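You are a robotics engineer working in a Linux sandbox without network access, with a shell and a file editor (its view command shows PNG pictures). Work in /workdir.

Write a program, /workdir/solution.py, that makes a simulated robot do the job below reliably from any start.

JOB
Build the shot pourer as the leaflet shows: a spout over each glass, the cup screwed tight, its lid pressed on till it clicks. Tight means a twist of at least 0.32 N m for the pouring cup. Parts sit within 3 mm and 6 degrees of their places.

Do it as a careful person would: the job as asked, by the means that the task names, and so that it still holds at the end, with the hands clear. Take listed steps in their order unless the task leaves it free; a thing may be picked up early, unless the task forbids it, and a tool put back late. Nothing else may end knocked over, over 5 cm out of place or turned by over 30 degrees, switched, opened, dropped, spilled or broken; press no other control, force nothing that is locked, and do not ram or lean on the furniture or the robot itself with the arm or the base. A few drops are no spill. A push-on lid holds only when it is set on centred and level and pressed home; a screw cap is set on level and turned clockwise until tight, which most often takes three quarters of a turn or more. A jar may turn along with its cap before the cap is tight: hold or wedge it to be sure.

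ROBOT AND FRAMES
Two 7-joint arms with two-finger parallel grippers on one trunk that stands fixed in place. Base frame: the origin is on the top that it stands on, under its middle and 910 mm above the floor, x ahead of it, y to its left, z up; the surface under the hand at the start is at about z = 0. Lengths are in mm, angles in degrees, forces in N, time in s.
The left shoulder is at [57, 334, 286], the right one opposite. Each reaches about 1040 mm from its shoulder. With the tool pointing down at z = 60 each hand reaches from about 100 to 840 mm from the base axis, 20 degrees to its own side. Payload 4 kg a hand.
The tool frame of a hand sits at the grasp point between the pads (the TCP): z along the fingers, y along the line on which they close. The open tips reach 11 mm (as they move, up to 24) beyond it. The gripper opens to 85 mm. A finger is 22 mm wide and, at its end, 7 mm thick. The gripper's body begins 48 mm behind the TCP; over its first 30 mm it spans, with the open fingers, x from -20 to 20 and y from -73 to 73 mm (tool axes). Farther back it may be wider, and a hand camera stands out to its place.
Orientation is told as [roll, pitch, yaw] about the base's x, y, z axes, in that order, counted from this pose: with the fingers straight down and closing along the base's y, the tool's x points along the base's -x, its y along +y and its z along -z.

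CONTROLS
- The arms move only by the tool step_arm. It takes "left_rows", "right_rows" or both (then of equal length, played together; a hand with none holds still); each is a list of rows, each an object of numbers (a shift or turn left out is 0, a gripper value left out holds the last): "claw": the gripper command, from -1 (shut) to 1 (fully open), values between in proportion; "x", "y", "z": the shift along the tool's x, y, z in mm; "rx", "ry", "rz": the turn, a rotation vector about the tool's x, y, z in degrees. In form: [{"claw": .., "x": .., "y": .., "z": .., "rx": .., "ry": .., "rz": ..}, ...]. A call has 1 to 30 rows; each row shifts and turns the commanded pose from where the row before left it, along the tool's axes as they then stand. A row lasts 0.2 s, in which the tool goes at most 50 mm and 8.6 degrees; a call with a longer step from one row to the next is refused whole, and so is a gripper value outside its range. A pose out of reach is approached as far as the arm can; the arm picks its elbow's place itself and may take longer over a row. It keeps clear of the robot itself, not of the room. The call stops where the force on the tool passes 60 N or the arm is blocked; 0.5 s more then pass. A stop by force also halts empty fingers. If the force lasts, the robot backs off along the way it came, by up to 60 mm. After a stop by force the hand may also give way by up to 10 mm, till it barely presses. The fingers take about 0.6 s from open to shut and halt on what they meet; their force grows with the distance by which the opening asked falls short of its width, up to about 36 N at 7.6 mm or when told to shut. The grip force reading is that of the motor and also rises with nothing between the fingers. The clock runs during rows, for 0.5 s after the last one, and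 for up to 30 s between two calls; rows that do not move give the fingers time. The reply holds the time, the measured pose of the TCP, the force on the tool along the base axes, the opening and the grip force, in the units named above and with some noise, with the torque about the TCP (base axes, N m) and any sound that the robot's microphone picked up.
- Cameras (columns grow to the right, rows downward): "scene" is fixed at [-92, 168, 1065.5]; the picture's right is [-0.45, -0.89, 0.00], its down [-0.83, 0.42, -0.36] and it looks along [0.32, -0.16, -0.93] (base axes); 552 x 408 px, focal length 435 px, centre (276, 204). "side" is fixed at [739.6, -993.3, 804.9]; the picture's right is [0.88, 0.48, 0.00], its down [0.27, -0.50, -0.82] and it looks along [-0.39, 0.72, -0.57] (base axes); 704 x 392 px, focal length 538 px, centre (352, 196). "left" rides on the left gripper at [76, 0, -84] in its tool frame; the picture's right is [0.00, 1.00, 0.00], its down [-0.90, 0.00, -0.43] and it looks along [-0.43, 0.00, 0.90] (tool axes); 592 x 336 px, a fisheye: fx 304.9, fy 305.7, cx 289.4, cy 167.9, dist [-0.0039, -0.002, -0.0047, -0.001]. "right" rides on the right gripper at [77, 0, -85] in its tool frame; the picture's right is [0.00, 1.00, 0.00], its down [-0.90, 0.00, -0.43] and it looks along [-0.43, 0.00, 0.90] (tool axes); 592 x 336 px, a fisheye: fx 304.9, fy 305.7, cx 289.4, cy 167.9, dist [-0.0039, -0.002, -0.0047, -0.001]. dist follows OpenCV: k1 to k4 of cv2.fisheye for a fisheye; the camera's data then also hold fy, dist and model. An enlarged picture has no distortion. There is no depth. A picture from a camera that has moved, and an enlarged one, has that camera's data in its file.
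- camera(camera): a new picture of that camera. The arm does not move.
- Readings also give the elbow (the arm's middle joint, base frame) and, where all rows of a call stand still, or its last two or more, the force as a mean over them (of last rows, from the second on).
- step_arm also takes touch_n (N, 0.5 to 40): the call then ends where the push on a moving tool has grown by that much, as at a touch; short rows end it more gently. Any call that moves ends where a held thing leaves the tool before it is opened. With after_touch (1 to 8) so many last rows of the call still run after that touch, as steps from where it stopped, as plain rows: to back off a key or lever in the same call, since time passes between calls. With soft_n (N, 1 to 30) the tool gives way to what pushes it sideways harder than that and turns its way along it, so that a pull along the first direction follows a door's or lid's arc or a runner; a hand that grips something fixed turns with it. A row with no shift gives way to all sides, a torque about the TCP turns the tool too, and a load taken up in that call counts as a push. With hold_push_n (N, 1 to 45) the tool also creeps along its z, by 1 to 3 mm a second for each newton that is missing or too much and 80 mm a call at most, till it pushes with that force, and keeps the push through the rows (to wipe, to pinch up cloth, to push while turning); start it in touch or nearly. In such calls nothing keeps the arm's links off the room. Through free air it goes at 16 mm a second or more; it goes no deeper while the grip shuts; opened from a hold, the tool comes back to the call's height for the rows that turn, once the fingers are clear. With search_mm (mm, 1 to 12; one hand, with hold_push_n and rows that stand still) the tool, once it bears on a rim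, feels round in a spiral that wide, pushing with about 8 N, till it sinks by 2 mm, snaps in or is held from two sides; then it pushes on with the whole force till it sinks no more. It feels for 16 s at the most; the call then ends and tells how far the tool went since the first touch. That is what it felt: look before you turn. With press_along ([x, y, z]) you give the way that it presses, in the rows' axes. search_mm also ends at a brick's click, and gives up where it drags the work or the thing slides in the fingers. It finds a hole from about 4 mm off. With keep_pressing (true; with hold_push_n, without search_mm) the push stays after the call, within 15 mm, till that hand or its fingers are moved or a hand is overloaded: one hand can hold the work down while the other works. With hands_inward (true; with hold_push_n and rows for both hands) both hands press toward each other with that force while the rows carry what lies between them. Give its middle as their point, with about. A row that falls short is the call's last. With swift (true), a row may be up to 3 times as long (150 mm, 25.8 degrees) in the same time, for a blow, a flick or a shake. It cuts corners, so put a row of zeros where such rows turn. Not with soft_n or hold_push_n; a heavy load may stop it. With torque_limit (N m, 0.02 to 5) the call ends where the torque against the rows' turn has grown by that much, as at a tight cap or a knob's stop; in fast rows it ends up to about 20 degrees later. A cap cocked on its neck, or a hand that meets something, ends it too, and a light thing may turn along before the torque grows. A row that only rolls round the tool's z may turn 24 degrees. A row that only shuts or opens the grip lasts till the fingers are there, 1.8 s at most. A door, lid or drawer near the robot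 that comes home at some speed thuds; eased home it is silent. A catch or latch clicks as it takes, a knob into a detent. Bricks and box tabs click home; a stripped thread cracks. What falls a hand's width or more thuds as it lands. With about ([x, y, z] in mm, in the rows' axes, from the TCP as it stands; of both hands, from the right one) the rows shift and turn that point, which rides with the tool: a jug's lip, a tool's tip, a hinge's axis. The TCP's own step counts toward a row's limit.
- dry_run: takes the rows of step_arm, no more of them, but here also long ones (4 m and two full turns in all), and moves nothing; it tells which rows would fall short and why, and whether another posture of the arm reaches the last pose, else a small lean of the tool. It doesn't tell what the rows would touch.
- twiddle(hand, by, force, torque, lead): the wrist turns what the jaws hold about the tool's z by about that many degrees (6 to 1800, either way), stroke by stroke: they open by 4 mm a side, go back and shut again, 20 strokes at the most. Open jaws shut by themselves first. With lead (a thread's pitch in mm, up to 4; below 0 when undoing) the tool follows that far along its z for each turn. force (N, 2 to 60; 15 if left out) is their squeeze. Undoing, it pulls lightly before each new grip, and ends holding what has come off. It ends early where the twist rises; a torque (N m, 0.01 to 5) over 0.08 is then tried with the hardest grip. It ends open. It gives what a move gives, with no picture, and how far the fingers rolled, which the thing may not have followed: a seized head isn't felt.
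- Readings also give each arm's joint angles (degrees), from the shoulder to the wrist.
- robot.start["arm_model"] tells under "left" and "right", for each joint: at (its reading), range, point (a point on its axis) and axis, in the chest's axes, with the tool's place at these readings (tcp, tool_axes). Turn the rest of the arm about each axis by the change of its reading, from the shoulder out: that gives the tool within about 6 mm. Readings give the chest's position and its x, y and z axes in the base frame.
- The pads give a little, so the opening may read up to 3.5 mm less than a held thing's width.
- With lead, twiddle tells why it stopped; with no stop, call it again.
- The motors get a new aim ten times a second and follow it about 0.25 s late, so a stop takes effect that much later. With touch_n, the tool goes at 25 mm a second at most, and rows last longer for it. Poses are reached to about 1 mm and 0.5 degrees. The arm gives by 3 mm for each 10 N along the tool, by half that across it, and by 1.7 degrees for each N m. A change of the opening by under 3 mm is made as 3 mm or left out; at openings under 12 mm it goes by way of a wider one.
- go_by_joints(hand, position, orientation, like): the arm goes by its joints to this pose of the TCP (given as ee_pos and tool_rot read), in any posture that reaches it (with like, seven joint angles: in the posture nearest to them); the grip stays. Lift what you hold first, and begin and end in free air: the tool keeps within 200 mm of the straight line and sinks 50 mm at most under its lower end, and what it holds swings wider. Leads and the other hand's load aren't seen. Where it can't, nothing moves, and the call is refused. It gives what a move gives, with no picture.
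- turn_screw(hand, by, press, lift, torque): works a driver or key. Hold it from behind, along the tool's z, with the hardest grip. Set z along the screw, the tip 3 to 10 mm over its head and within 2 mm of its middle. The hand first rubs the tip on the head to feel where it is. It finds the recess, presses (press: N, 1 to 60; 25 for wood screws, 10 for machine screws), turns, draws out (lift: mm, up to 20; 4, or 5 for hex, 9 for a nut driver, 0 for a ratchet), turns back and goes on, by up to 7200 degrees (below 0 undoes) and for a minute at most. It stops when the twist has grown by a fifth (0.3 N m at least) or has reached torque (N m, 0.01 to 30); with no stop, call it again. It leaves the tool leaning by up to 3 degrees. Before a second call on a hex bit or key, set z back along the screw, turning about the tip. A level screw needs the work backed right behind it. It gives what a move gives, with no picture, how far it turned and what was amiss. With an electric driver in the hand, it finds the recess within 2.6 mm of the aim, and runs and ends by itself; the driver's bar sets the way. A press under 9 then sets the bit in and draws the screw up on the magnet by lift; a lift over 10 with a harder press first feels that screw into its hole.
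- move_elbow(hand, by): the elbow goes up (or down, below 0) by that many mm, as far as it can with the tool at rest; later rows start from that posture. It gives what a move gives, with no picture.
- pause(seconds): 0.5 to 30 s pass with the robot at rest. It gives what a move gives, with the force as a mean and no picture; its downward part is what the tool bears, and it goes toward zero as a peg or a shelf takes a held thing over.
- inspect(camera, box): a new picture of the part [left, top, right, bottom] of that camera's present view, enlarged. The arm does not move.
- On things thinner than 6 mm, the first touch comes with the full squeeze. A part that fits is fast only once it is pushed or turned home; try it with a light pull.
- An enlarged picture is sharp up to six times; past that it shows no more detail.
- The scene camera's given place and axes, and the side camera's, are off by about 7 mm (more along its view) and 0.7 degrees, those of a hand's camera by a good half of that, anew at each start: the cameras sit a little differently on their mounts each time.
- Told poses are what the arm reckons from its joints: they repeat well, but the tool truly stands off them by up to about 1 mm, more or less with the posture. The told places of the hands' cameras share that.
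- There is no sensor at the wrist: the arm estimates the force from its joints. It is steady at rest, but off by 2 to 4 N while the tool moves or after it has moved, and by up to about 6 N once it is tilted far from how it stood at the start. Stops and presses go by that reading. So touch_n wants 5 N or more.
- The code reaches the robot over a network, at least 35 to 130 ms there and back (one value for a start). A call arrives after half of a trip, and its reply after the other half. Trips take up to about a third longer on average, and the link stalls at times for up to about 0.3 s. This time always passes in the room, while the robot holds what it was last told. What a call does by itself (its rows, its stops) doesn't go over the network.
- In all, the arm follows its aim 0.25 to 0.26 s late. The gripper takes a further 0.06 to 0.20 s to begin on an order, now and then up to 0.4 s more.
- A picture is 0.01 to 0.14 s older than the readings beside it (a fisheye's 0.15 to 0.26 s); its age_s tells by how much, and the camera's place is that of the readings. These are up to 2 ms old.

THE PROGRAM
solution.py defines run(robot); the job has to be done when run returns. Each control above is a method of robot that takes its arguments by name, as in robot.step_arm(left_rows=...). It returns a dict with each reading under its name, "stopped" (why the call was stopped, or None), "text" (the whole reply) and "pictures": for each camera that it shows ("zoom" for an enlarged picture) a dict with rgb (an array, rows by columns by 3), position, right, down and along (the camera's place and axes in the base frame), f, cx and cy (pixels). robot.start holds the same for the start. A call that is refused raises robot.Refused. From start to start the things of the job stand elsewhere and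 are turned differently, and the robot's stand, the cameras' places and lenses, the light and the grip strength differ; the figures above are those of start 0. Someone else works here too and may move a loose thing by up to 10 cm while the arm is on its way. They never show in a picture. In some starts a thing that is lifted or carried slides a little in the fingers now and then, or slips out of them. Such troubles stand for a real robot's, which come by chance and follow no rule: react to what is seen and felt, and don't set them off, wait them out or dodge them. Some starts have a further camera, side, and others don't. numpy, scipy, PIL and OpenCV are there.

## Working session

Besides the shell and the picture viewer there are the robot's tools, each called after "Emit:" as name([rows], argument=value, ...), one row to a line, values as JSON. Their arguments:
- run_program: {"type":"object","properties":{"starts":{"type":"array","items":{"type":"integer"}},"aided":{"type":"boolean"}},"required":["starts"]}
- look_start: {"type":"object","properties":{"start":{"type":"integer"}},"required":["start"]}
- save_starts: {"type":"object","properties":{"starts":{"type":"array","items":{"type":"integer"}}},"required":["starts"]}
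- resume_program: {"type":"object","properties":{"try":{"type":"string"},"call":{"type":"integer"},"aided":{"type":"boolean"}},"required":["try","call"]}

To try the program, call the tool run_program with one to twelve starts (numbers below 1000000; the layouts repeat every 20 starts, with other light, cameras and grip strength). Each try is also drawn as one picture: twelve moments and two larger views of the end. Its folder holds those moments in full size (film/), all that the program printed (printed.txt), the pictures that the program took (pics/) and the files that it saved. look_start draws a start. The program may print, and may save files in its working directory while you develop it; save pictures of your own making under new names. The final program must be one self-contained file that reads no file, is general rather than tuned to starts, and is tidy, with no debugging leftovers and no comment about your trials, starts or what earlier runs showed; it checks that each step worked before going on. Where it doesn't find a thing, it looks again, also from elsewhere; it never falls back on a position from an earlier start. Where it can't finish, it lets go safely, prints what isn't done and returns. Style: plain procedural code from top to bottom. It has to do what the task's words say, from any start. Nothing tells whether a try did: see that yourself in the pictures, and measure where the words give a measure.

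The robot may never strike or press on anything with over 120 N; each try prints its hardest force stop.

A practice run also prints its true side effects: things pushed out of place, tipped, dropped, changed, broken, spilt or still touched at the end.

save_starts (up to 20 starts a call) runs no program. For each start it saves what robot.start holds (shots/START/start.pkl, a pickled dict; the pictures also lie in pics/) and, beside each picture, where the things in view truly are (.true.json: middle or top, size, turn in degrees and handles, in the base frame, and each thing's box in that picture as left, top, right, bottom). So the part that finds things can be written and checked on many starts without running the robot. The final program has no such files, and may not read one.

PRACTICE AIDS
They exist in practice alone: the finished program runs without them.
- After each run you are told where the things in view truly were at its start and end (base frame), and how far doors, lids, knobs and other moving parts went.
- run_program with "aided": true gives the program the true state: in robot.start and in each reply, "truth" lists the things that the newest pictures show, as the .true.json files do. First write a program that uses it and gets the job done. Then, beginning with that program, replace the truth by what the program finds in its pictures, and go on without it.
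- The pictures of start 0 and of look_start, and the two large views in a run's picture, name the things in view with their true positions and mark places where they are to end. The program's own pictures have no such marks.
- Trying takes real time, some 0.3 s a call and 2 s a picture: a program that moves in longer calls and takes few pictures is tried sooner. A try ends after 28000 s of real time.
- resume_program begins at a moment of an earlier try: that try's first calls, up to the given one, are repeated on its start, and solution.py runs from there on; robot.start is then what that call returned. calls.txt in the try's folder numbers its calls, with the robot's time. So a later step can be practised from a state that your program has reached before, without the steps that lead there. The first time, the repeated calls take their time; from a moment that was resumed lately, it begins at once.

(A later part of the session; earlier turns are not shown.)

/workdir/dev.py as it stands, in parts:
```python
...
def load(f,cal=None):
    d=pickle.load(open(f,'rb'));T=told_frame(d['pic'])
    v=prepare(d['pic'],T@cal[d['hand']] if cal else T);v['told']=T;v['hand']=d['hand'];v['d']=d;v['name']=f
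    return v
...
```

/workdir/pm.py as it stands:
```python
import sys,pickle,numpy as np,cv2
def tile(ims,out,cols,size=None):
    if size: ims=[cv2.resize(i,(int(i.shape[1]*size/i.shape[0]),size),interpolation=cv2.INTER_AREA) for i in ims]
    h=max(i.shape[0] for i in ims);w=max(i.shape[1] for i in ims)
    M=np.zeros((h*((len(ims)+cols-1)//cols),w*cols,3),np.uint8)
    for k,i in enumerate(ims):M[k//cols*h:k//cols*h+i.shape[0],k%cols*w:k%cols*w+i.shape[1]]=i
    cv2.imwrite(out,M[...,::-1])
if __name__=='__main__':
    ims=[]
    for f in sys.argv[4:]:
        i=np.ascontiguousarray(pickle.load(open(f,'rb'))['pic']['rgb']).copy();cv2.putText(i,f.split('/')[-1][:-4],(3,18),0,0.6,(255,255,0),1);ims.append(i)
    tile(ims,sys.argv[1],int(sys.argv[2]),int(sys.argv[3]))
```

Emit:
run_program(starts=[1,3,6,7,10,13,14,16,17,19], aided=true)

```text
start 1: the program ran to its end; ended at 18 s after 15 calls; force stops 0; side effects: none; picture: runs/007_start1/film.png
truly, at the start (base frame, mm): marble base middle [339.0, 70.0, 29.0], turned -90.0 degrees; walnut column middle [485.0, 247.0, 47.0], turned -113.0 degrees; brass hub middle [304.0, 445.0, 35.0], turned -90.0 degrees; shot glass middle [178.0, 260.0, 37.0], turned 28.0 degrees; copper spout middle [175.0, -258.0, 15.0], turned -3.0 degrees; shot glass middle [269.0, 244.0, 37.0], turned -8.0 degrees; copper spout middle [157.0, -67.0, 16.0], turned 131.0 degrees; shot glass middle [332.0, 236.0, 37.0], turned 2.0 degrees; copper spout middle [150.0, 24.0, 7.0], turned -85.0 degrees; shot glass middle [334.0, 329.0, 37.0], turned -90.0 degrees; copper spout middle [209.0, -152.0, 19.0], turned -47.0 degrees; shot glass middle [416.0, 398.0, 37.0], turned 170.0 degrees; copper spout middle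 [288.0, -139.0, 19.0], turned 149.0 degrees; shot glass middle [499.0, 333.0, 37.0], turned -147.0 degrees; copper spout middle [295.0, -329.0, 19.0], turned -116.0 degrees; pouring cup middle [519.0, -223.0, 57.0], turned -84.0 degrees
truly, at the end (base frame, mm): marble base middle [339.0, 70.0, 29.0], turned -90.0 degrees; walnut column middle [485.0, 247.0, 47.0], turned -113.0 degrees; brass hub middle [304.0, 445.0, 35.0], turned -90.0 degrees; shot glass middle [178.0, 260.0, 37.0], turned 28.0 degrees; copper spout middle [175.0, -258.0, 15.0], turned -3.0 degrees; shot glass middle [269.0, 244.0, 37.0], turned -8.0 degrees; copper spout middle [157.0, -67.0, 16.0], turned 131.0 degrees; shot glass middle [332.0, 236.0, 37.0], turned 2.0 degrees; copper spout middle [150.0, 24.0, 7.0], turned -85.0 degrees; shot glass middle [334.0, 329.0, 37.0], turned -90.0 degrees; copper spout middle [209.0, -152.0, 19.0], turned -47.0 degrees; shot glass middle [416.0, 398.0, 37.0], turned 170.0 degrees; copper spout middle [288.0, -139.0, 19.0], turned 149.0 degrees; shot glass middle [499.0, 333.0, 37.0], turned -147.0 degrees; copper spout middle [295.0, -329.0, 19.0], turned -116.0 degrees; pouring cup middle [519.0, -223.0, 57.0], turned -84.0 degrees

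start 3: the program ran to its end; ended at 17 s after 15 calls; force stops 0; side effects: none; picture: runs/007_start3/film.png
truly, at the start (base frame, mm): marble base middle [340.0, -30.0, 29.0], turned -90.0 degrees; walnut column middle [400.0, 387.0, 47.0], turned 75.0 degrees; brass hub middle [304.0, 345.0, 35.0], turned -90.0 degrees; shot glass middle [171.0, -51.0, 37.0], turned -116.0 degrees; copper spout middle [107.0, -169.0, 10.0], turned -107.0 degrees; shot glass middle [97.0, 191.0, 19.0], turned 104.0 degrees; copper spout middle [241.0, -227.0, 19.0], turned 1.0 degrees; shot glass middle [422.0, 222.0, 37.0], turned 139.0 degrees; copper spout middle [172.0, -335.0, 13.0], turned -20.0 degrees; shot glass middle [405.0, 311.0, 37.0], turned -86.0 degrees; copper spout middle [280.0, -443.0, 19.0], turned -85.0 degrees; shot glass middle [438.0, 150.0, 37.0], turned -90.0 degrees; copper spout middle [403.0, -453.0, 19.0], turned -41.0 degrees; shot glass middle [526.0, 290.0, 37.0], turned -140.0 degrees; copper spout middle [526.0, -385.0, 19.0], turned -51.0 degrees; pouring cup middle [450.0, -255.0, 57.0], turned -90.0 degrees
truly, at the end (base frame, mm): marble base middle [340.0, -30.0, 29.0], turned -90.0 degrees; walnut column middle [400.0, 387.0, 47.0], turned 75.0 degrees; brass hub middle [304.0, 345.0, 35.0], turned -90.0 degrees; shot glass middle [171.0, -51.0, 37.0], turned -116.0 degrees; copper spout middle [107.0, -169.0, 10.0], turned -107.0 degrees; shot glass middle [97.0, 191.0, 19.0], turned 104.0 degrees; copper spout middle [241.0, -227.0, 19.0], turned 1.0 degrees; shot glass middle [422.0, 222.0, 37.0], turned 139.0 degrees; copper spout middle [172.0, -335.0, 13.0], turned -20.0 degrees; shot glass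 middle [405.0, 311.0, 37.0], turned -86.0 degrees; copper spout middle [280.0, -443.0, 19.0], turned -85.0 degrees; shot glass middle [438.0, 150.0, 37.0], turned -90.0 degrees; copper spout middle [403.0, -453.0, 19.0], turned -41.0 degrees; shot glass middle [526.0, 290.0, 37.0], turned -140.0 degrees; copper spout middle [526.0, -385.0, 19.0], turned -51.0 degrees; pouring cup middle [450.0, -255.0, 57.0], turned -90.0 degrees

start 6: the program ran to its end; ended at 15 s after 15 calls; force stops 0; side effects: none; picture: runs/007_start6/film.png
truly, at the start (base frame, mm): marble base middle [339.0, 20.0, 29.0], turned -90.0 degrees; walnut column middle [311.0, 262.0, 47.0], turned -88.0 degrees; brass hub middle [334.0, 489.0, 30.0], turned -105.0 degrees; shot glass middle [76.0, 79.0, 28.0], turned 127.0 degrees; copper spout middle [173.0, -216.0, 19.0], turned 63.0 degrees; shot glass middle [257.0, 320.0, 37.0], turned -86.0 degrees; copper spout middle [147.0, -301.0, 15.0], turned -125.0 degrees; shot glass middle [342.0, 208.0, 37.0], turned -5.0 degrees; copper spout middle [253.0, -354.0, 19.0], turned 27.0 degrees; shot glass middle [454.0, 223.0, 37.0], turned -106.0 degrees; copper spout middle [162.0, -103.0, 15.0], turned 61.0 degrees; shot glass middle [466.0, 294.0, 37.0], turned 141.0 degrees; copper spout middle [335.0, -189.0, 19.0], turned 119.0 degrees; shot glass middle [453.0, 423.0, 37.0], turned 148.0 degrees; copper spout middle [556.0, -253.0, 19.0], turned -48.0 degrees; pouring cup middle [430.0, -201.0, 57.0], turned -177.0 degrees
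truly, at the end (base frame, mm): marble base middle [339.0, 20.0, 29.0], turned -90.0 degrees; walnut column middle [311.0, 262.0, 47.0], turned -88.0 degrees; brass hub middle [334.0, 489.0, 30.0], turned -105.0 degrees; shot glass middle [76.0, 79.0, 28.0], turned 127.0 degrees; copper spout middle [173.0, -216.0, 19.0], turned 63.0 degrees; shot glass middle [257.0, 320.0, 37.0], turned -86.0 degrees; copper spout middle [147.0, -301.0, 15.0], turned -125.0 degrees; shot glass middle [342.0, 208.0, 37.0], turned -5.0 degrees; copper spout middle [253.0, -354.0, 19.0], turned 27.0 degrees; shot glass middle [454.0, 223.0, 37.0], turned -106.0 degrees; copper spout middle [162.0, -103.0, 15.0], turned 61.0 degrees; shot glass middle [466.0, 294.0, 37.0], turned 141.0 degrees; copper spout middle [335.0, -189.0, 19.0], turned 119.0 degrees; shot glass middle [453.0, 423.0, 37.0], turned 148.0 degrees; copper spout middle [556.0, -253.0, 19.0], turned -48.0 degrees; pouring cup middle [430.0, -201.0, 57.0], turned -177.0 degrees

start 7: the program ran to its end; ended at 16 s after 15 calls; force stops 0; side effects: none; picture: runs/007_start7/film.png
truly, at the start (base frame, mm): marble base middle [331.0, -42.0, 29.0], turned 87.0 degrees; walnut column middle [346.0, 140.0, 47.0], turned 87.0 degrees; brass hub middle [341.0, 351.0, 35.0], turned 3.0 degrees; shot glass middle [230.0, 268.0, 37.0], turned 137.0 degrees; copper spout middle [145.0, -30.0, 7.0], turned 70.0 degrees; shot glass middle [97.0, 200.0, 19.0], turned -89.0 degrees; copper spout middle [200.0, -389.0, 19.0], turned 101.0 degrees; shot glass middle [427.0, 150.0, 37.0], turned -112.0 degrees; copper spout middle [258.0, -422.0, 19.0], turned 64.0 degrees; shot glass middle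 [334.0, 229.0, 37.0], turned -90.0 degrees; copper spout middle [145.0, -281.0, 7.0], turned 99.0 degrees; shot glass middle [520.0, 289.0, 37.0], turned 176.0 degrees; copper spout middle [347.0, -232.0, 19.0], turned -176.0 degrees; shot glass middle [467.0, 386.0, 37.0], turned 67.0 degrees; copper spout middle [332.0, -460.0, 16.0], turned -99.0 degrees; pouring cup middle [450.0, -255.0, 57.0], turned -90.0 degrees
truly, at the end (base frame, mm): marble base middle [331.0, -42.0, 29.0], turned 87.0 degrees; walnut column middle [346.0, 140.0, 47.0], turned 87.0 degrees; brass hub middle [341.0, 351.0, 35.0], turned 3.0 degrees; shot glass middle [230.0, 268.0, 37.0], turned 137.0 degrees; copper spout middle [145.0, -30.0, 7.0], turned 70.0 degrees; shot glass middle [97.0, 200.0, 19.0], turned -89.0 degrees; copper spout middle [200.0, -389.0, 19.0], turned 101.0 degrees; shot glass middle [427.0, 150.0, 37.0], turned -112.0 degrees; copper spout middle [258.0, -422.0, 19.0], turned 64.0 degrees; shot glass middle [334.0, 229.0, 37.0], turned -90.0 degrees; copper spout middle [145.0, -281.0, 7.0], turned 99.0 degrees; shot glass middle [520.0, 289.0, 37.0], turned 176.0 degrees; copper spout middle [347.0, -232.0, 19.0], turned -176.0 degrees; shot glass middle [467.0, 386.0, 37.0], turned 67.0 degrees; copper spout middle [332.0, -460.0, 16.0], turned -99.0 degrees; pouring cup middle [450.0, -255.0, 57.0], turned -90.0 degrees

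start 10: the program ran to its end; ended at 19 s after 16 calls; force stops 0; side effects: none; picture: runs/007_start10/film.png
truly, at the start (base frame, mm): marble base middle [340.0, -80.0, 29.0], turned -90.0 degrees; walnut column middle [429.0, 220.0, 47.0], turned 151.0 degrees; brass hub middle [304.0, 335.0, 35.0], turned -67.0 degrees; shot glass middle [206.0, 81.0, 37.0], turned -91.0 degrees; copper spout middle [256.0, -494.0, 19.0], turned -96.0 degrees; shot glass middle [246.0, 140.0, 37.0], turned 85.0 degrees; copper spout middle [172.0, -286.0, 15.0], turned 30.0 degrees; shot glass middle [334.0, 103.0, 37.0], turned -90.0 degrees; copper spout middle [169.0, -424.0, 16.0], turned 148.0 degrees; shot glass middle [363.0, 194.0, 37.0], turned 75.0 degrees; copper spout middle [307.0, -276.0, 19.0], turned 10.0 degrees; shot glass middle [442.0, 108.0, 37.0], turned -42.0 degrees; copper spout middle [492.0, -85.0, 19.0], turned 88.0 degrees; shot glass middle [513.0, 221.0, 37.0], turned 62.0 degrees; copper spout middle [319.0, -500.0, 19.0], turned -44.0 degrees; pouring cup middle [450.0, -305.0, 57.0], turned -90.0 degrees
truly, at the end (base frame, mm): marble base middle [340.0, -80.0, 29.0], turned -90.0 degrees; walnut column middle [429.0, 220.0, 47.0], turned 151.0 degrees; brass hub middle [304.0, 335.0, 35.0], turned -67.0 degrees; shot glass middle [206.0, 81.0, 37.0], turned -91.0 degrees; copper spout middle [256.0, -494.0, 19.0], turned -96.0 degrees; shot glass middle [246.0, 140.0, 37.0], turned 85.0 degrees; copper spout middle [172.0, -286.0, 15.0], turned 30.0 degrees; shot glass middle [334.0, 103.0, 37.0], turned -90.0 degrees; copper spout middle [169.0, -424.0, 16.0], turned 148.0 degrees; shot glass middle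 [363.0, 194.0, 37.0], turned 75.0 degrees; copper spout middle [307.0, -276.0, 19.0], turned 10.0 degrees; shot glass middle [442.0, 108.0, 37.0], turned -42.0 degrees; copper spout middle [492.0, -85.0, 19.0], turned 88.0 degrees; shot glass middle [513.0, 221.0, 37.0], turned 62.0 degrees; copper spout middle [319.0, -500.0, 19.0], turned -44.0 degrees; pouring cup middle [450.0, -305.0, 57.0], turned -90.0 degrees

start 13: the program ran to its end; ended at 16 s after 15 calls; force stops 0; side effects: none; picture: runs/007_start13/film.png
truly, at the start (base frame, mm): marble base middle [339.0, 70.0, 29.0], turned -90.0 degrees; walnut column middle [456.0, 438.0, 47.0], turned 171.0 degrees; brass hub middle [371.0, 541.0, 30.0], turned -89.0 degrees; shot glass middle [208.0, 401.0, 37.0], turned -93.0 degrees; copper spout middle [145.0, 61.0, 16.0], turned 163.0 degrees; shot glass middle [257.0, 288.0, 37.0], turned 82.0 degrees; copper spout middle [162.0, -282.0, 16.0], turned 171.0 degrees; shot glass middle [425.0, 240.0, 37.0], turned -105.0 degrees; copper spout middle [182.0, -114.0, 19.0], turned 97.0 degrees; shot glass middle [308.0, 400.0, 37.0], turned -46.0 degrees; copper spout middle [285.0, -272.0, 19.0], turned -119.0 degrees; shot glass middle [382.0, 395.0, 37.0], turned -171.0 degrees; copper spout middle [444.0, -259.0, 19.0], turned -10.0 degrees; shot glass middle [528.0, 382.0, 37.0], turned -46.0 degrees; copper spout middle [491.0, -360.0, 16.0], turned -107.0 degrees; pouring cup middle [450.0, -155.0, 57.0], turned -90.0 degrees
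truly, at the end (base frame, mm): marble base middle [339.0, 70.0, 29.0], turned -90.0 degrees; walnut column middle [456.0, 438.0, 47.0], turned 171.0 degrees; brass hub middle [371.0, 541.0, 30.0], turned -89.0 degrees; shot glass middle [208.0, 401.0, 37.0], turned -93.0 degrees; copper spout middle [145.0, 61.0, 16.0], turned 163.0 degrees; shot glass middle [257.0, 288.0, 37.0], turned 82.0 degrees; copper spout middle [162.0, -282.0, 16.0], turned 171.0 degrees; shot glass middle [425.0, 240.0, 37.0], turned -105.0 degrees; copper spout middle [182.0, -114.0, 19.0], turned 97.0 degrees; shot glass middle [308.0, 400.0, 37.0], turned -46.0 degrees; copper spout middle [285.0, -272.0, 19.0], turned -119.0 degrees; shot glass middle [382.0, 395.0, 37.0], turned -171.0 degrees; copper spout middle [444.0, -259.0, 19.0], turned -10.0 degrees; shot glass middle [528.0, 382.0, 37.0], turned -46.0 degrees; copper spout middle [491.0, -360.0, 16.0], turned -107.0 degrees; pouring cup middle [450.0, -155.0, 57.0], turned -90.0 degrees

start 14: the program ran to its end; ended at 16 s after 15 calls; force stops 0; side effects: none; picture: runs/007_start14/film.png
truly, at the start (base frame, mm): marble base middle [356.0, -73.0, 29.0], turned 98.0 degrees; walnut column middle [405.0, 250.0, 47.0], turned -120.0 degrees; brass hub middle [389.0, 351.0, 35.0], turned 6.0 degrees; shot glass middle [270.0, 225.0, 37.0], turned 117.0 degrees; copper spout middle [168.0, -202.0, 16.0], turned -143.0 degrees; shot glass middle [98.0, 100.0, 19.0], turned 84.0 degrees; copper spout middle [202.0, -458.0, 19.0], turned -123.0 degrees; shot glass middle [342.0, 144.0, 37.0], turned 8.0 degrees; copper spout middle [148.0, -328.0, 15.0], turned 130.0 degrees; shot glass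 middle [510.0, 263.0, 37.0], turned 130.0 degrees; copper spout middle [292.0, -327.0, 19.0], turned -60.0 degrees; shot glass middle [452.0, 127.0, 37.0], turned -163.0 degrees; copper spout middle [441.0, -449.0, 19.0], turned -146.0 degrees; shot glass middle [541.0, 173.0, 37.0], turned 69.0 degrees; copper spout middle [347.0, -384.0, 19.0], turned -90.0 degrees; pouring cup middle [450.0, -305.0, 57.0], turned -90.0 degrees
truly, at the end (base frame, mm): marble base middle [356.0, -73.0, 29.0], turned 98.0 degrees; walnut column middle [405.0, 250.0, 47.0], turned -120.0 degrees; brass hub middle [389.0, 351.0, 35.0], turned 6.0 degrees; shot glass middle [270.0, 225.0, 37.0], turned 117.0 degrees; copper spout middle [168.0, -202.0, 16.0], turned -143.0 degrees; shot glass middle [98.0, 100.0, 19.0], turned 84.0 degrees; copper spout middle [202.0, -458.0, 19.0], turned -123.0 degrees; shot glass middle [342.0, 144.0, 37.0], turned 8.0 degrees; copper spout middle [148.0, -328.0, 15.0], turned 130.0 degrees; shot glass middle [510.0, 263.0, 37.0], turned 130.0 degrees; copper spout middle [292.0, -327.0, 19.0], turned -60.0 degrees; shot glass middle [452.0, 127.0, 37.0], turned -163.0 degrees; copper spout middle [441.0, -449.0, 19.0], turned -146.0 degrees; shot glass middle [541.0, 173.0, 37.0], turned 69.0 degrees; copper spout middle [347.0, -384.0, 19.0], turned -90.0 degrees; pouring cup middle [450.0, -305.0, 57.0], turned -90.0 degrees

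start 16: the program ran to its end; ended at 23 s after 16 calls; force stops 0; side effects: none; picture: runs/007_start16/film.png
truly, at the start (base frame, mm): marble base middle [339.0, 70.0, 29.0], turned -90.0 degrees; walnut column middle [465.0, 373.0, 47.0], turned 26.0 degrees; brass hub middle [354.0, 534.0, 31.0], turned -77.0 degrees; shot glass middle [241.0, 301.0, 37.0], turned -113.0 degrees; copper spout middle [142.0, -36.0, 10.0], turned 84.0 degrees; shot glass middle [101.0, 164.0, 28.0], turned -12.0 degrees; copper spout middle [146.0, 62.0, 15.0], turned -135.0 degrees; shot glass middle [319.0, 313.0, 37.0], turned -38.0 degrees; copper spout middle [146.0, -264.0, 16.0], turned -172.0 degrees; shot glass middle [364.0, 397.0, 37.0], turned -97.0 degrees; copper spout middle [188.0, -178.0, 19.0], turned -60.0 degrees; shot glass middle [414.0, 253.0, 37.0], turned -90.0 degrees; copper spout middle [542.0, -227.0, 19.0], turned 57.0 degrees; shot glass middle [548.0, 330.0, 37.0], turned 16.0 degrees; copper spout middle [416.0, -358.0, 16.0], turned -75.0 degrees; pouring cup middle [450.0, -155.0, 57.0], turned -90.0 degrees
truly, at the end (base frame, mm): marble base middle [339.0, 70.0, 29.0], turned -90.0 degrees; walnut column middle [465.0, 373.0, 47.0], turned 26.0 degrees; brass hub middle [354.0, 534.0, 31.0], turned -77.0 degrees; shot glass middle [241.0, 301.0, 37.0], turned -113.0 degrees; copper spout middle [142.0, -36.0, 10.0], turned 84.0 degrees; shot glass middle [101.0, 164.0, 28.0], turned -12.0 degrees; copper spout middle [146.0, 62.0, 15.0], turned -135.0 degrees; shot glass middle [319.0, 313.0, 37.0], turned -38.0 degrees; copper spout middle [146.0, -264.0, 16.0], turned -172.0 degrees; shot glass middle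 [364.0, 397.0, 37.0], turned -97.0 degrees; copper spout middle [188.0, -178.0, 19.0], turned -60.0 degrees; shot glass middle [414.0, 253.0, 37.0], turned -90.0 degrees; copper spout middle [542.0, -227.0, 19.0], turned 57.0 degrees; shot glass middle [548.0, 330.0, 37.0], turned 16.0 degrees; copper spout middle [416.0, -358.0, 16.0], turned -75.0 degrees; pouring cup middle [450.0, -155.0, 57.0], turned -90.0 degrees

start 17: the program ran to its end; ended at 16 s after 15 calls; force stops 0; side effects: none; picture: runs/007_start17/film.png
truly, at the start (base frame, mm): marble base middle [339.0, 20.0, 29.0], turned -90.0 degrees; walnut column middle [533.0, 362.0, 47.0], turned -135.0 degrees; brass hub middle [370.0, 489.0, 30.0], turned -24.0 degrees; shot glass middle [37.0, 137.0, 28.0], turned -2.0 degrees; copper spout middle [154.0, -83.0, 10.0], turned 89.0 degrees; shot glass middle [228.0, 336.0, 37.0], turned -165.0 degrees; copper spout middle [201.0, -376.0, 19.0], turned -118.0 degrees; shot glass middle [335.0, 203.0, 37.0], turned -90.0 degrees; copper spout middle [147.0, 44.0, 7.0], turned -88.0 degrees; shot glass middle [420.0, 312.0, 37.0], turned 138.0 degrees; copper spout middle [163.0, -177.0, 15.0], turned -62.0 degrees; shot glass middle [344.0, 355.0, 37.0], turned 4.0 degrees; copper spout middle [338.0, -211.0, 19.0], turned -32.0 degrees; shot glass middle [477.0, 242.0, 37.0], turned 173.0 degrees; copper spout middle [333.0, -420.0, 16.0], turned -128.0 degrees; pouring cup middle [449.0, -205.0, 57.0], turned -90.0 degrees
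truly, at the end (base frame, mm): marble base middle [339.0, 20.0, 29.0], turned -90.0 degrees; walnut column middle [533.0, 362.0, 47.0], turned -135.0 degrees; brass hub middle [370.0, 489.0, 30.0], turned -24.0 degrees; shot glass middle [37.0, 137.0, 28.0], turned -2.0 degrees; copper spout middle [154.0, -83.0, 10.0], turned 89.0 degrees; shot glass middle [228.0, 336.0, 37.0], turned -165.0 degrees; copper spout middle [201.0, -376.0, 19.0], turned -118.0 degrees; shot glass middle [335.0, 203.0, 37.0], turned -90.0 degrees; copper spout middle [147.0, 44.0, 7.0], turned -88.0 degrees; shot glass middle [420.0, 312.0, 37.0], turned 138.0 degrees; copper spout middle [163.0, -177.0, 15.0], turned -62.0 degrees; shot glass middle [344.0, 355.0, 37.0], turned 4.0 degrees; copper spout middle [338.0, -211.0, 19.0], turned -32.0 degrees; shot glass middle [477.0, 242.0, 37.0], turned 173.0 degrees; copper spout middle [333.0, -420.0, 16.0], turned -128.0 degrees; pouring cup middle [449.0, -205.0, 57.0], turned -90.0 degrees

start 19: the program ran to its end; ended at 16 s after 15 calls; force stops 0; side effects: none; picture: runs/007_start19/film.png
truly, at the start (base frame, mm): marble base middle [339.0, 70.0, 29.0], turned -90.0 degrees; walnut column middle [486.0, 231.0, 47.0], turned 65.0 degrees; brass hub middle [324.0, 504.0, 35.0], turned 41.0 degrees; shot glass middle [170.0, 44.0, 37.0], turned 158.0 degrees; copper spout middle [142.0, -233.0, 15.0], turned -172.0 degrees; shot glass middle [47.0, 163.0, 28.0], turned -41.0 degrees; copper spout middle [152.0, -86.0, 15.0], turned -118.0 degrees; shot glass middle [513.0, 381.0, 37.0], turned -143.0 degrees; copper spout middle [236.0, -114.0, 19.0], turned -122.0 degrees; shot glass middle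 [320.0, 371.0, 37.0], turned 17.0 degrees; copper spout middle [269.0, -317.0, 19.0], turned 102.0 degrees; shot glass middle [318.0, 237.0, 37.0], turned -85.0 degrees; copper spout middle [314.0, -207.0, 19.0], turned 144.0 degrees; shot glass middle [483.0, 314.0, 37.0], turned 92.0 degrees; copper spout middle [380.0, -376.0, 16.0], turned -106.0 degrees; pouring cup middle [450.0, -155.0, 57.0], turned -90.0 degrees
truly, at the end (base frame, mm): marble base middle [339.0, 70.0, 29.0], turned -90.0 degrees; walnut column middle [486.0, 231.0, 47.0], turned 65.0 degrees; brass hub middle [324.0, 504.0, 35.0], turned 41.0 degrees; shot glass middle [170.0, 44.0, 37.0], turned 158.0 degrees; copper spout middle [142.0, -233.0, 15.0], turned -172.0 degrees; shot glass middle [47.0, 163.0, 28.0], turned -41.0 degrees; copper spout middle [152.0, -86.0, 15.0], turned -118.0 degrees; shot glass middle [513.0, 381.0, 37.0], turned -143.0 degrees; copper spout middle [236.0, -114.0, 19.0], turned -122.0 degrees; shot glass middle [320.0, 371.0, 37.0], turned 17.0 degrees; copper spout middle [269.0, -317.0, 19.0], turned 102.0 degrees; shot glass middle [318.0, 237.0, 37.0], turned -85.0 degrees; copper spout middle [314.0, -207.0, 19.0], turned 144.0 degrees; shot glass middle [483.0, 314.0, 37.0], turned 92.0 degrees; copper spout middle [380.0, -376.0, 16.0], turned -106.0 degrees; pouring cup middle [450.0, -155.0, 57.0], turned -90.0 degrees
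```

```bash
cd /workdir; ls runs; cat runs/0{07,08,09,1*}*/printed.txt | head
```

```text
002_start0
003_start0
004_start0
005_start0
006_start3
007_start1
007_start10
007_start13
007_start14
007_start16
007_start17
007_start19
007_start3
007_start6
007_start7cat: 'runs/008*/printed.txt': No such file or directory
cat: 'runs/009*/printed.txt': No such file or directory
cat: 'runs/01**/printed.txt': No such file or directory
```

```bash
cd /workdir; cat > c1.py <<'EOF'
from dev import *
ims=[]
for s,k in ((1,5),(6,2),(7,7),(10,4),(13,3),(14,1),(16,2),(17,4),(19,7)):
    d=pickle.load(open(f'runs/007_start{s}/survey.pkl','rb'))
    rgb=d['views'][k]['pic']['rgb'];ims.append(rgb)
    for h in (0,4):
        px=np.vstack([cv2.GaussianBlur(v['pic']['rgb'],(0,0),1.5)[::6,::6].reshape(-1,3) for v in d['views'][h:h+4]]).astype(float)+6
        a=np.log(px[:,0]/px[:,1]);b=np.log(px[:,1]/px[:,2]);m=(px[:,1]>90)
        H,ea,eb=np.histogram2d(a[m],b[m],[np.arange(-.2,.5,.02),np.arange(-.2,.7,.03)])
        H=cv2.GaussianBlur(H,(0,0),.8);pk=[]
        for _ in range(3):
            i,j=np.unravel_index(H.argmax(),H.shape);pk.append((round(ea[i]+.01,2),round(eb[j]+.015,2),int(H[i,j])));H[max(i-2,0):i+3,max(j-2,0):j+3]=0
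        print(s,h,np.array(pk).tolist())
tile(ims,'v/a.png',3,480)
EOF
python3 c1.py
```

```text
1 0 [[0.11, 0.24, 1407.0], [-0.05, -0.01, 665.0], [0.05, 0.18, 333.0]]
1 4 [[0.05, 0.18, 1332.0], [0.11, 0.2, 515.0], [-0.05, -0.01, 381.0]]
6 0 [[0.05, 0.14, 2068.0], [-0.05, -0.04, 565.0], [-0.13, 0.02, 253.0]]
6 4 [[0.05, 0.14, 2291.0], [-0.05, -0.07, 649.0], [-0.17, 0.02, 298.0]]
7 0 [[0.09, 0.2, 2063.0], [-0.01, 0.02, 581.0], [-0.11, 0.11, 229.0]]
7 4 [[0.11, 0.26, 1933.0], [0.01, 0.05, 851.0], [-0.09, 0.14, 349.0]]
10 0 [[0.11, 0.18, 2302.0], [0.01, 0.02, 442.0], [-0.09, 0.05, 317.0]]
10 4 [[0.11, 0.2, 2724.0], [0.01, 0.02, 1013.0], [-0.07, 0.08, 451.0]]
13 0 [[0.09, 0.18, 3005.0], [-0.01, -0.01, 910.0], [-0.09, 0.05, 334.0]]
13 4 [[0.05, 0.14, 2353.0], [-0.05, -0.04, 580.0], [-0.13, 0.02, 374.0]]
14 0 [[0.11, 0.2, 2112.0], [-0.01, -0.01, 439.0], [-0.09, 0.05, 239.0]]
14 4 [[0.09, 0.14, 2106.0], [-0.03, -0.04, 821.0], [-0.09, 0.02, 300.0]]
16 0 [[0.03, 0.11, 3128.0], [-0.07, -0.04, 829.0], [-0.17, -0.01, 496.0]]
16 4 [[0.01, 0.08, 2848.0], [-0.09, -0.07, 537.0], [-0.19, -0.04, 354.0]]
17 0 [[0.03, 0.11, 2548.0], [-0.07, -0.04, 703.0], [-0.17, -0.01, 495.0]]
17 4 [[0.03, 0.11, 2796.0], [-0.05, -0.04, 643.0], [-0.17, -0.01, 447.0]]
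19 0 [[0.09, 0.2, 1826.0], [-0.03, 0.02, 817.0], [-0.09, 0.08, 222.0]]
19 4 [[0.13, 0.24, 1333.0], [0.01, 0.02, 529.0], [0.19, 0.26, 228.0]]
```

View /workdir/v/a.png

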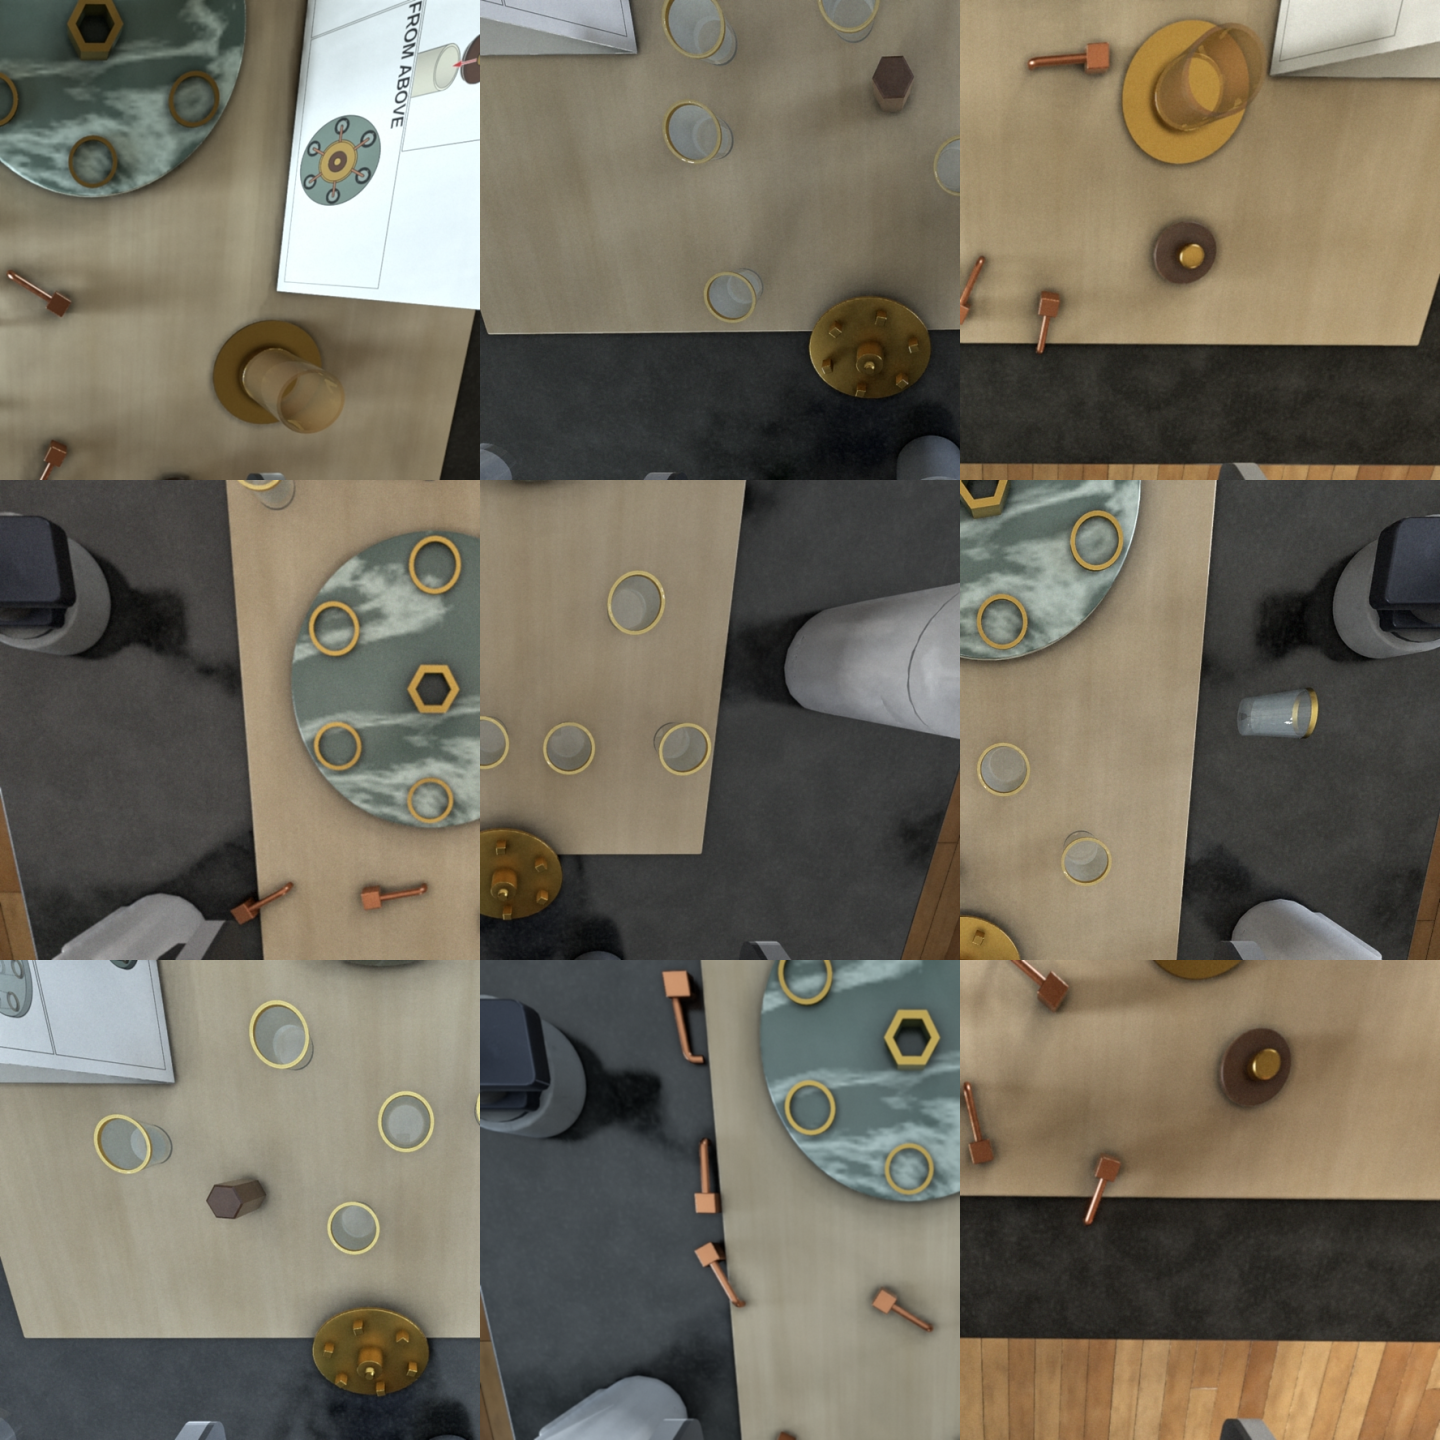

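```bash
cd /workdir; cat > c1.py <<'EOF'
from dev import *
ims=[]
for s,k in ((1,5),(6,2),(7,7),(1,2),(13,3),(14,1),(16,2),(17,4),(19,7)):
    d=pickle.load(open(f'runs/007_start{s}/survey.pkl','rb'))
    rgb=d['views'][k]['pic']['rgb']
    L=np.log(cv2.GaussianBlur(rgb.astype(np.float32),(0,0),1)+12)
    a=L[...,0]-L[...,1];b=L[...,1]-L[...,2]
    h=a-0.7*b;print(np.median(h).round(3),end=' ');h-=np.median(h)
    red=h;yel=np.minimum(-h,b-0.17)
    ims.append(np.dstack([np.clip(red/.25,0,1),np.clip(yel/.25,0,1),0.6*((red>.09)|(yel>.08))]).__mul__(255).astype(np.uint8))
tile(ims,'v/a.png',3,400)
EOF
python3 c1.py
```

```text
-0.061 -0.05 -0.056 -0.05 -0.024 -0.033 -0.051 -0.049 -0.021 
```

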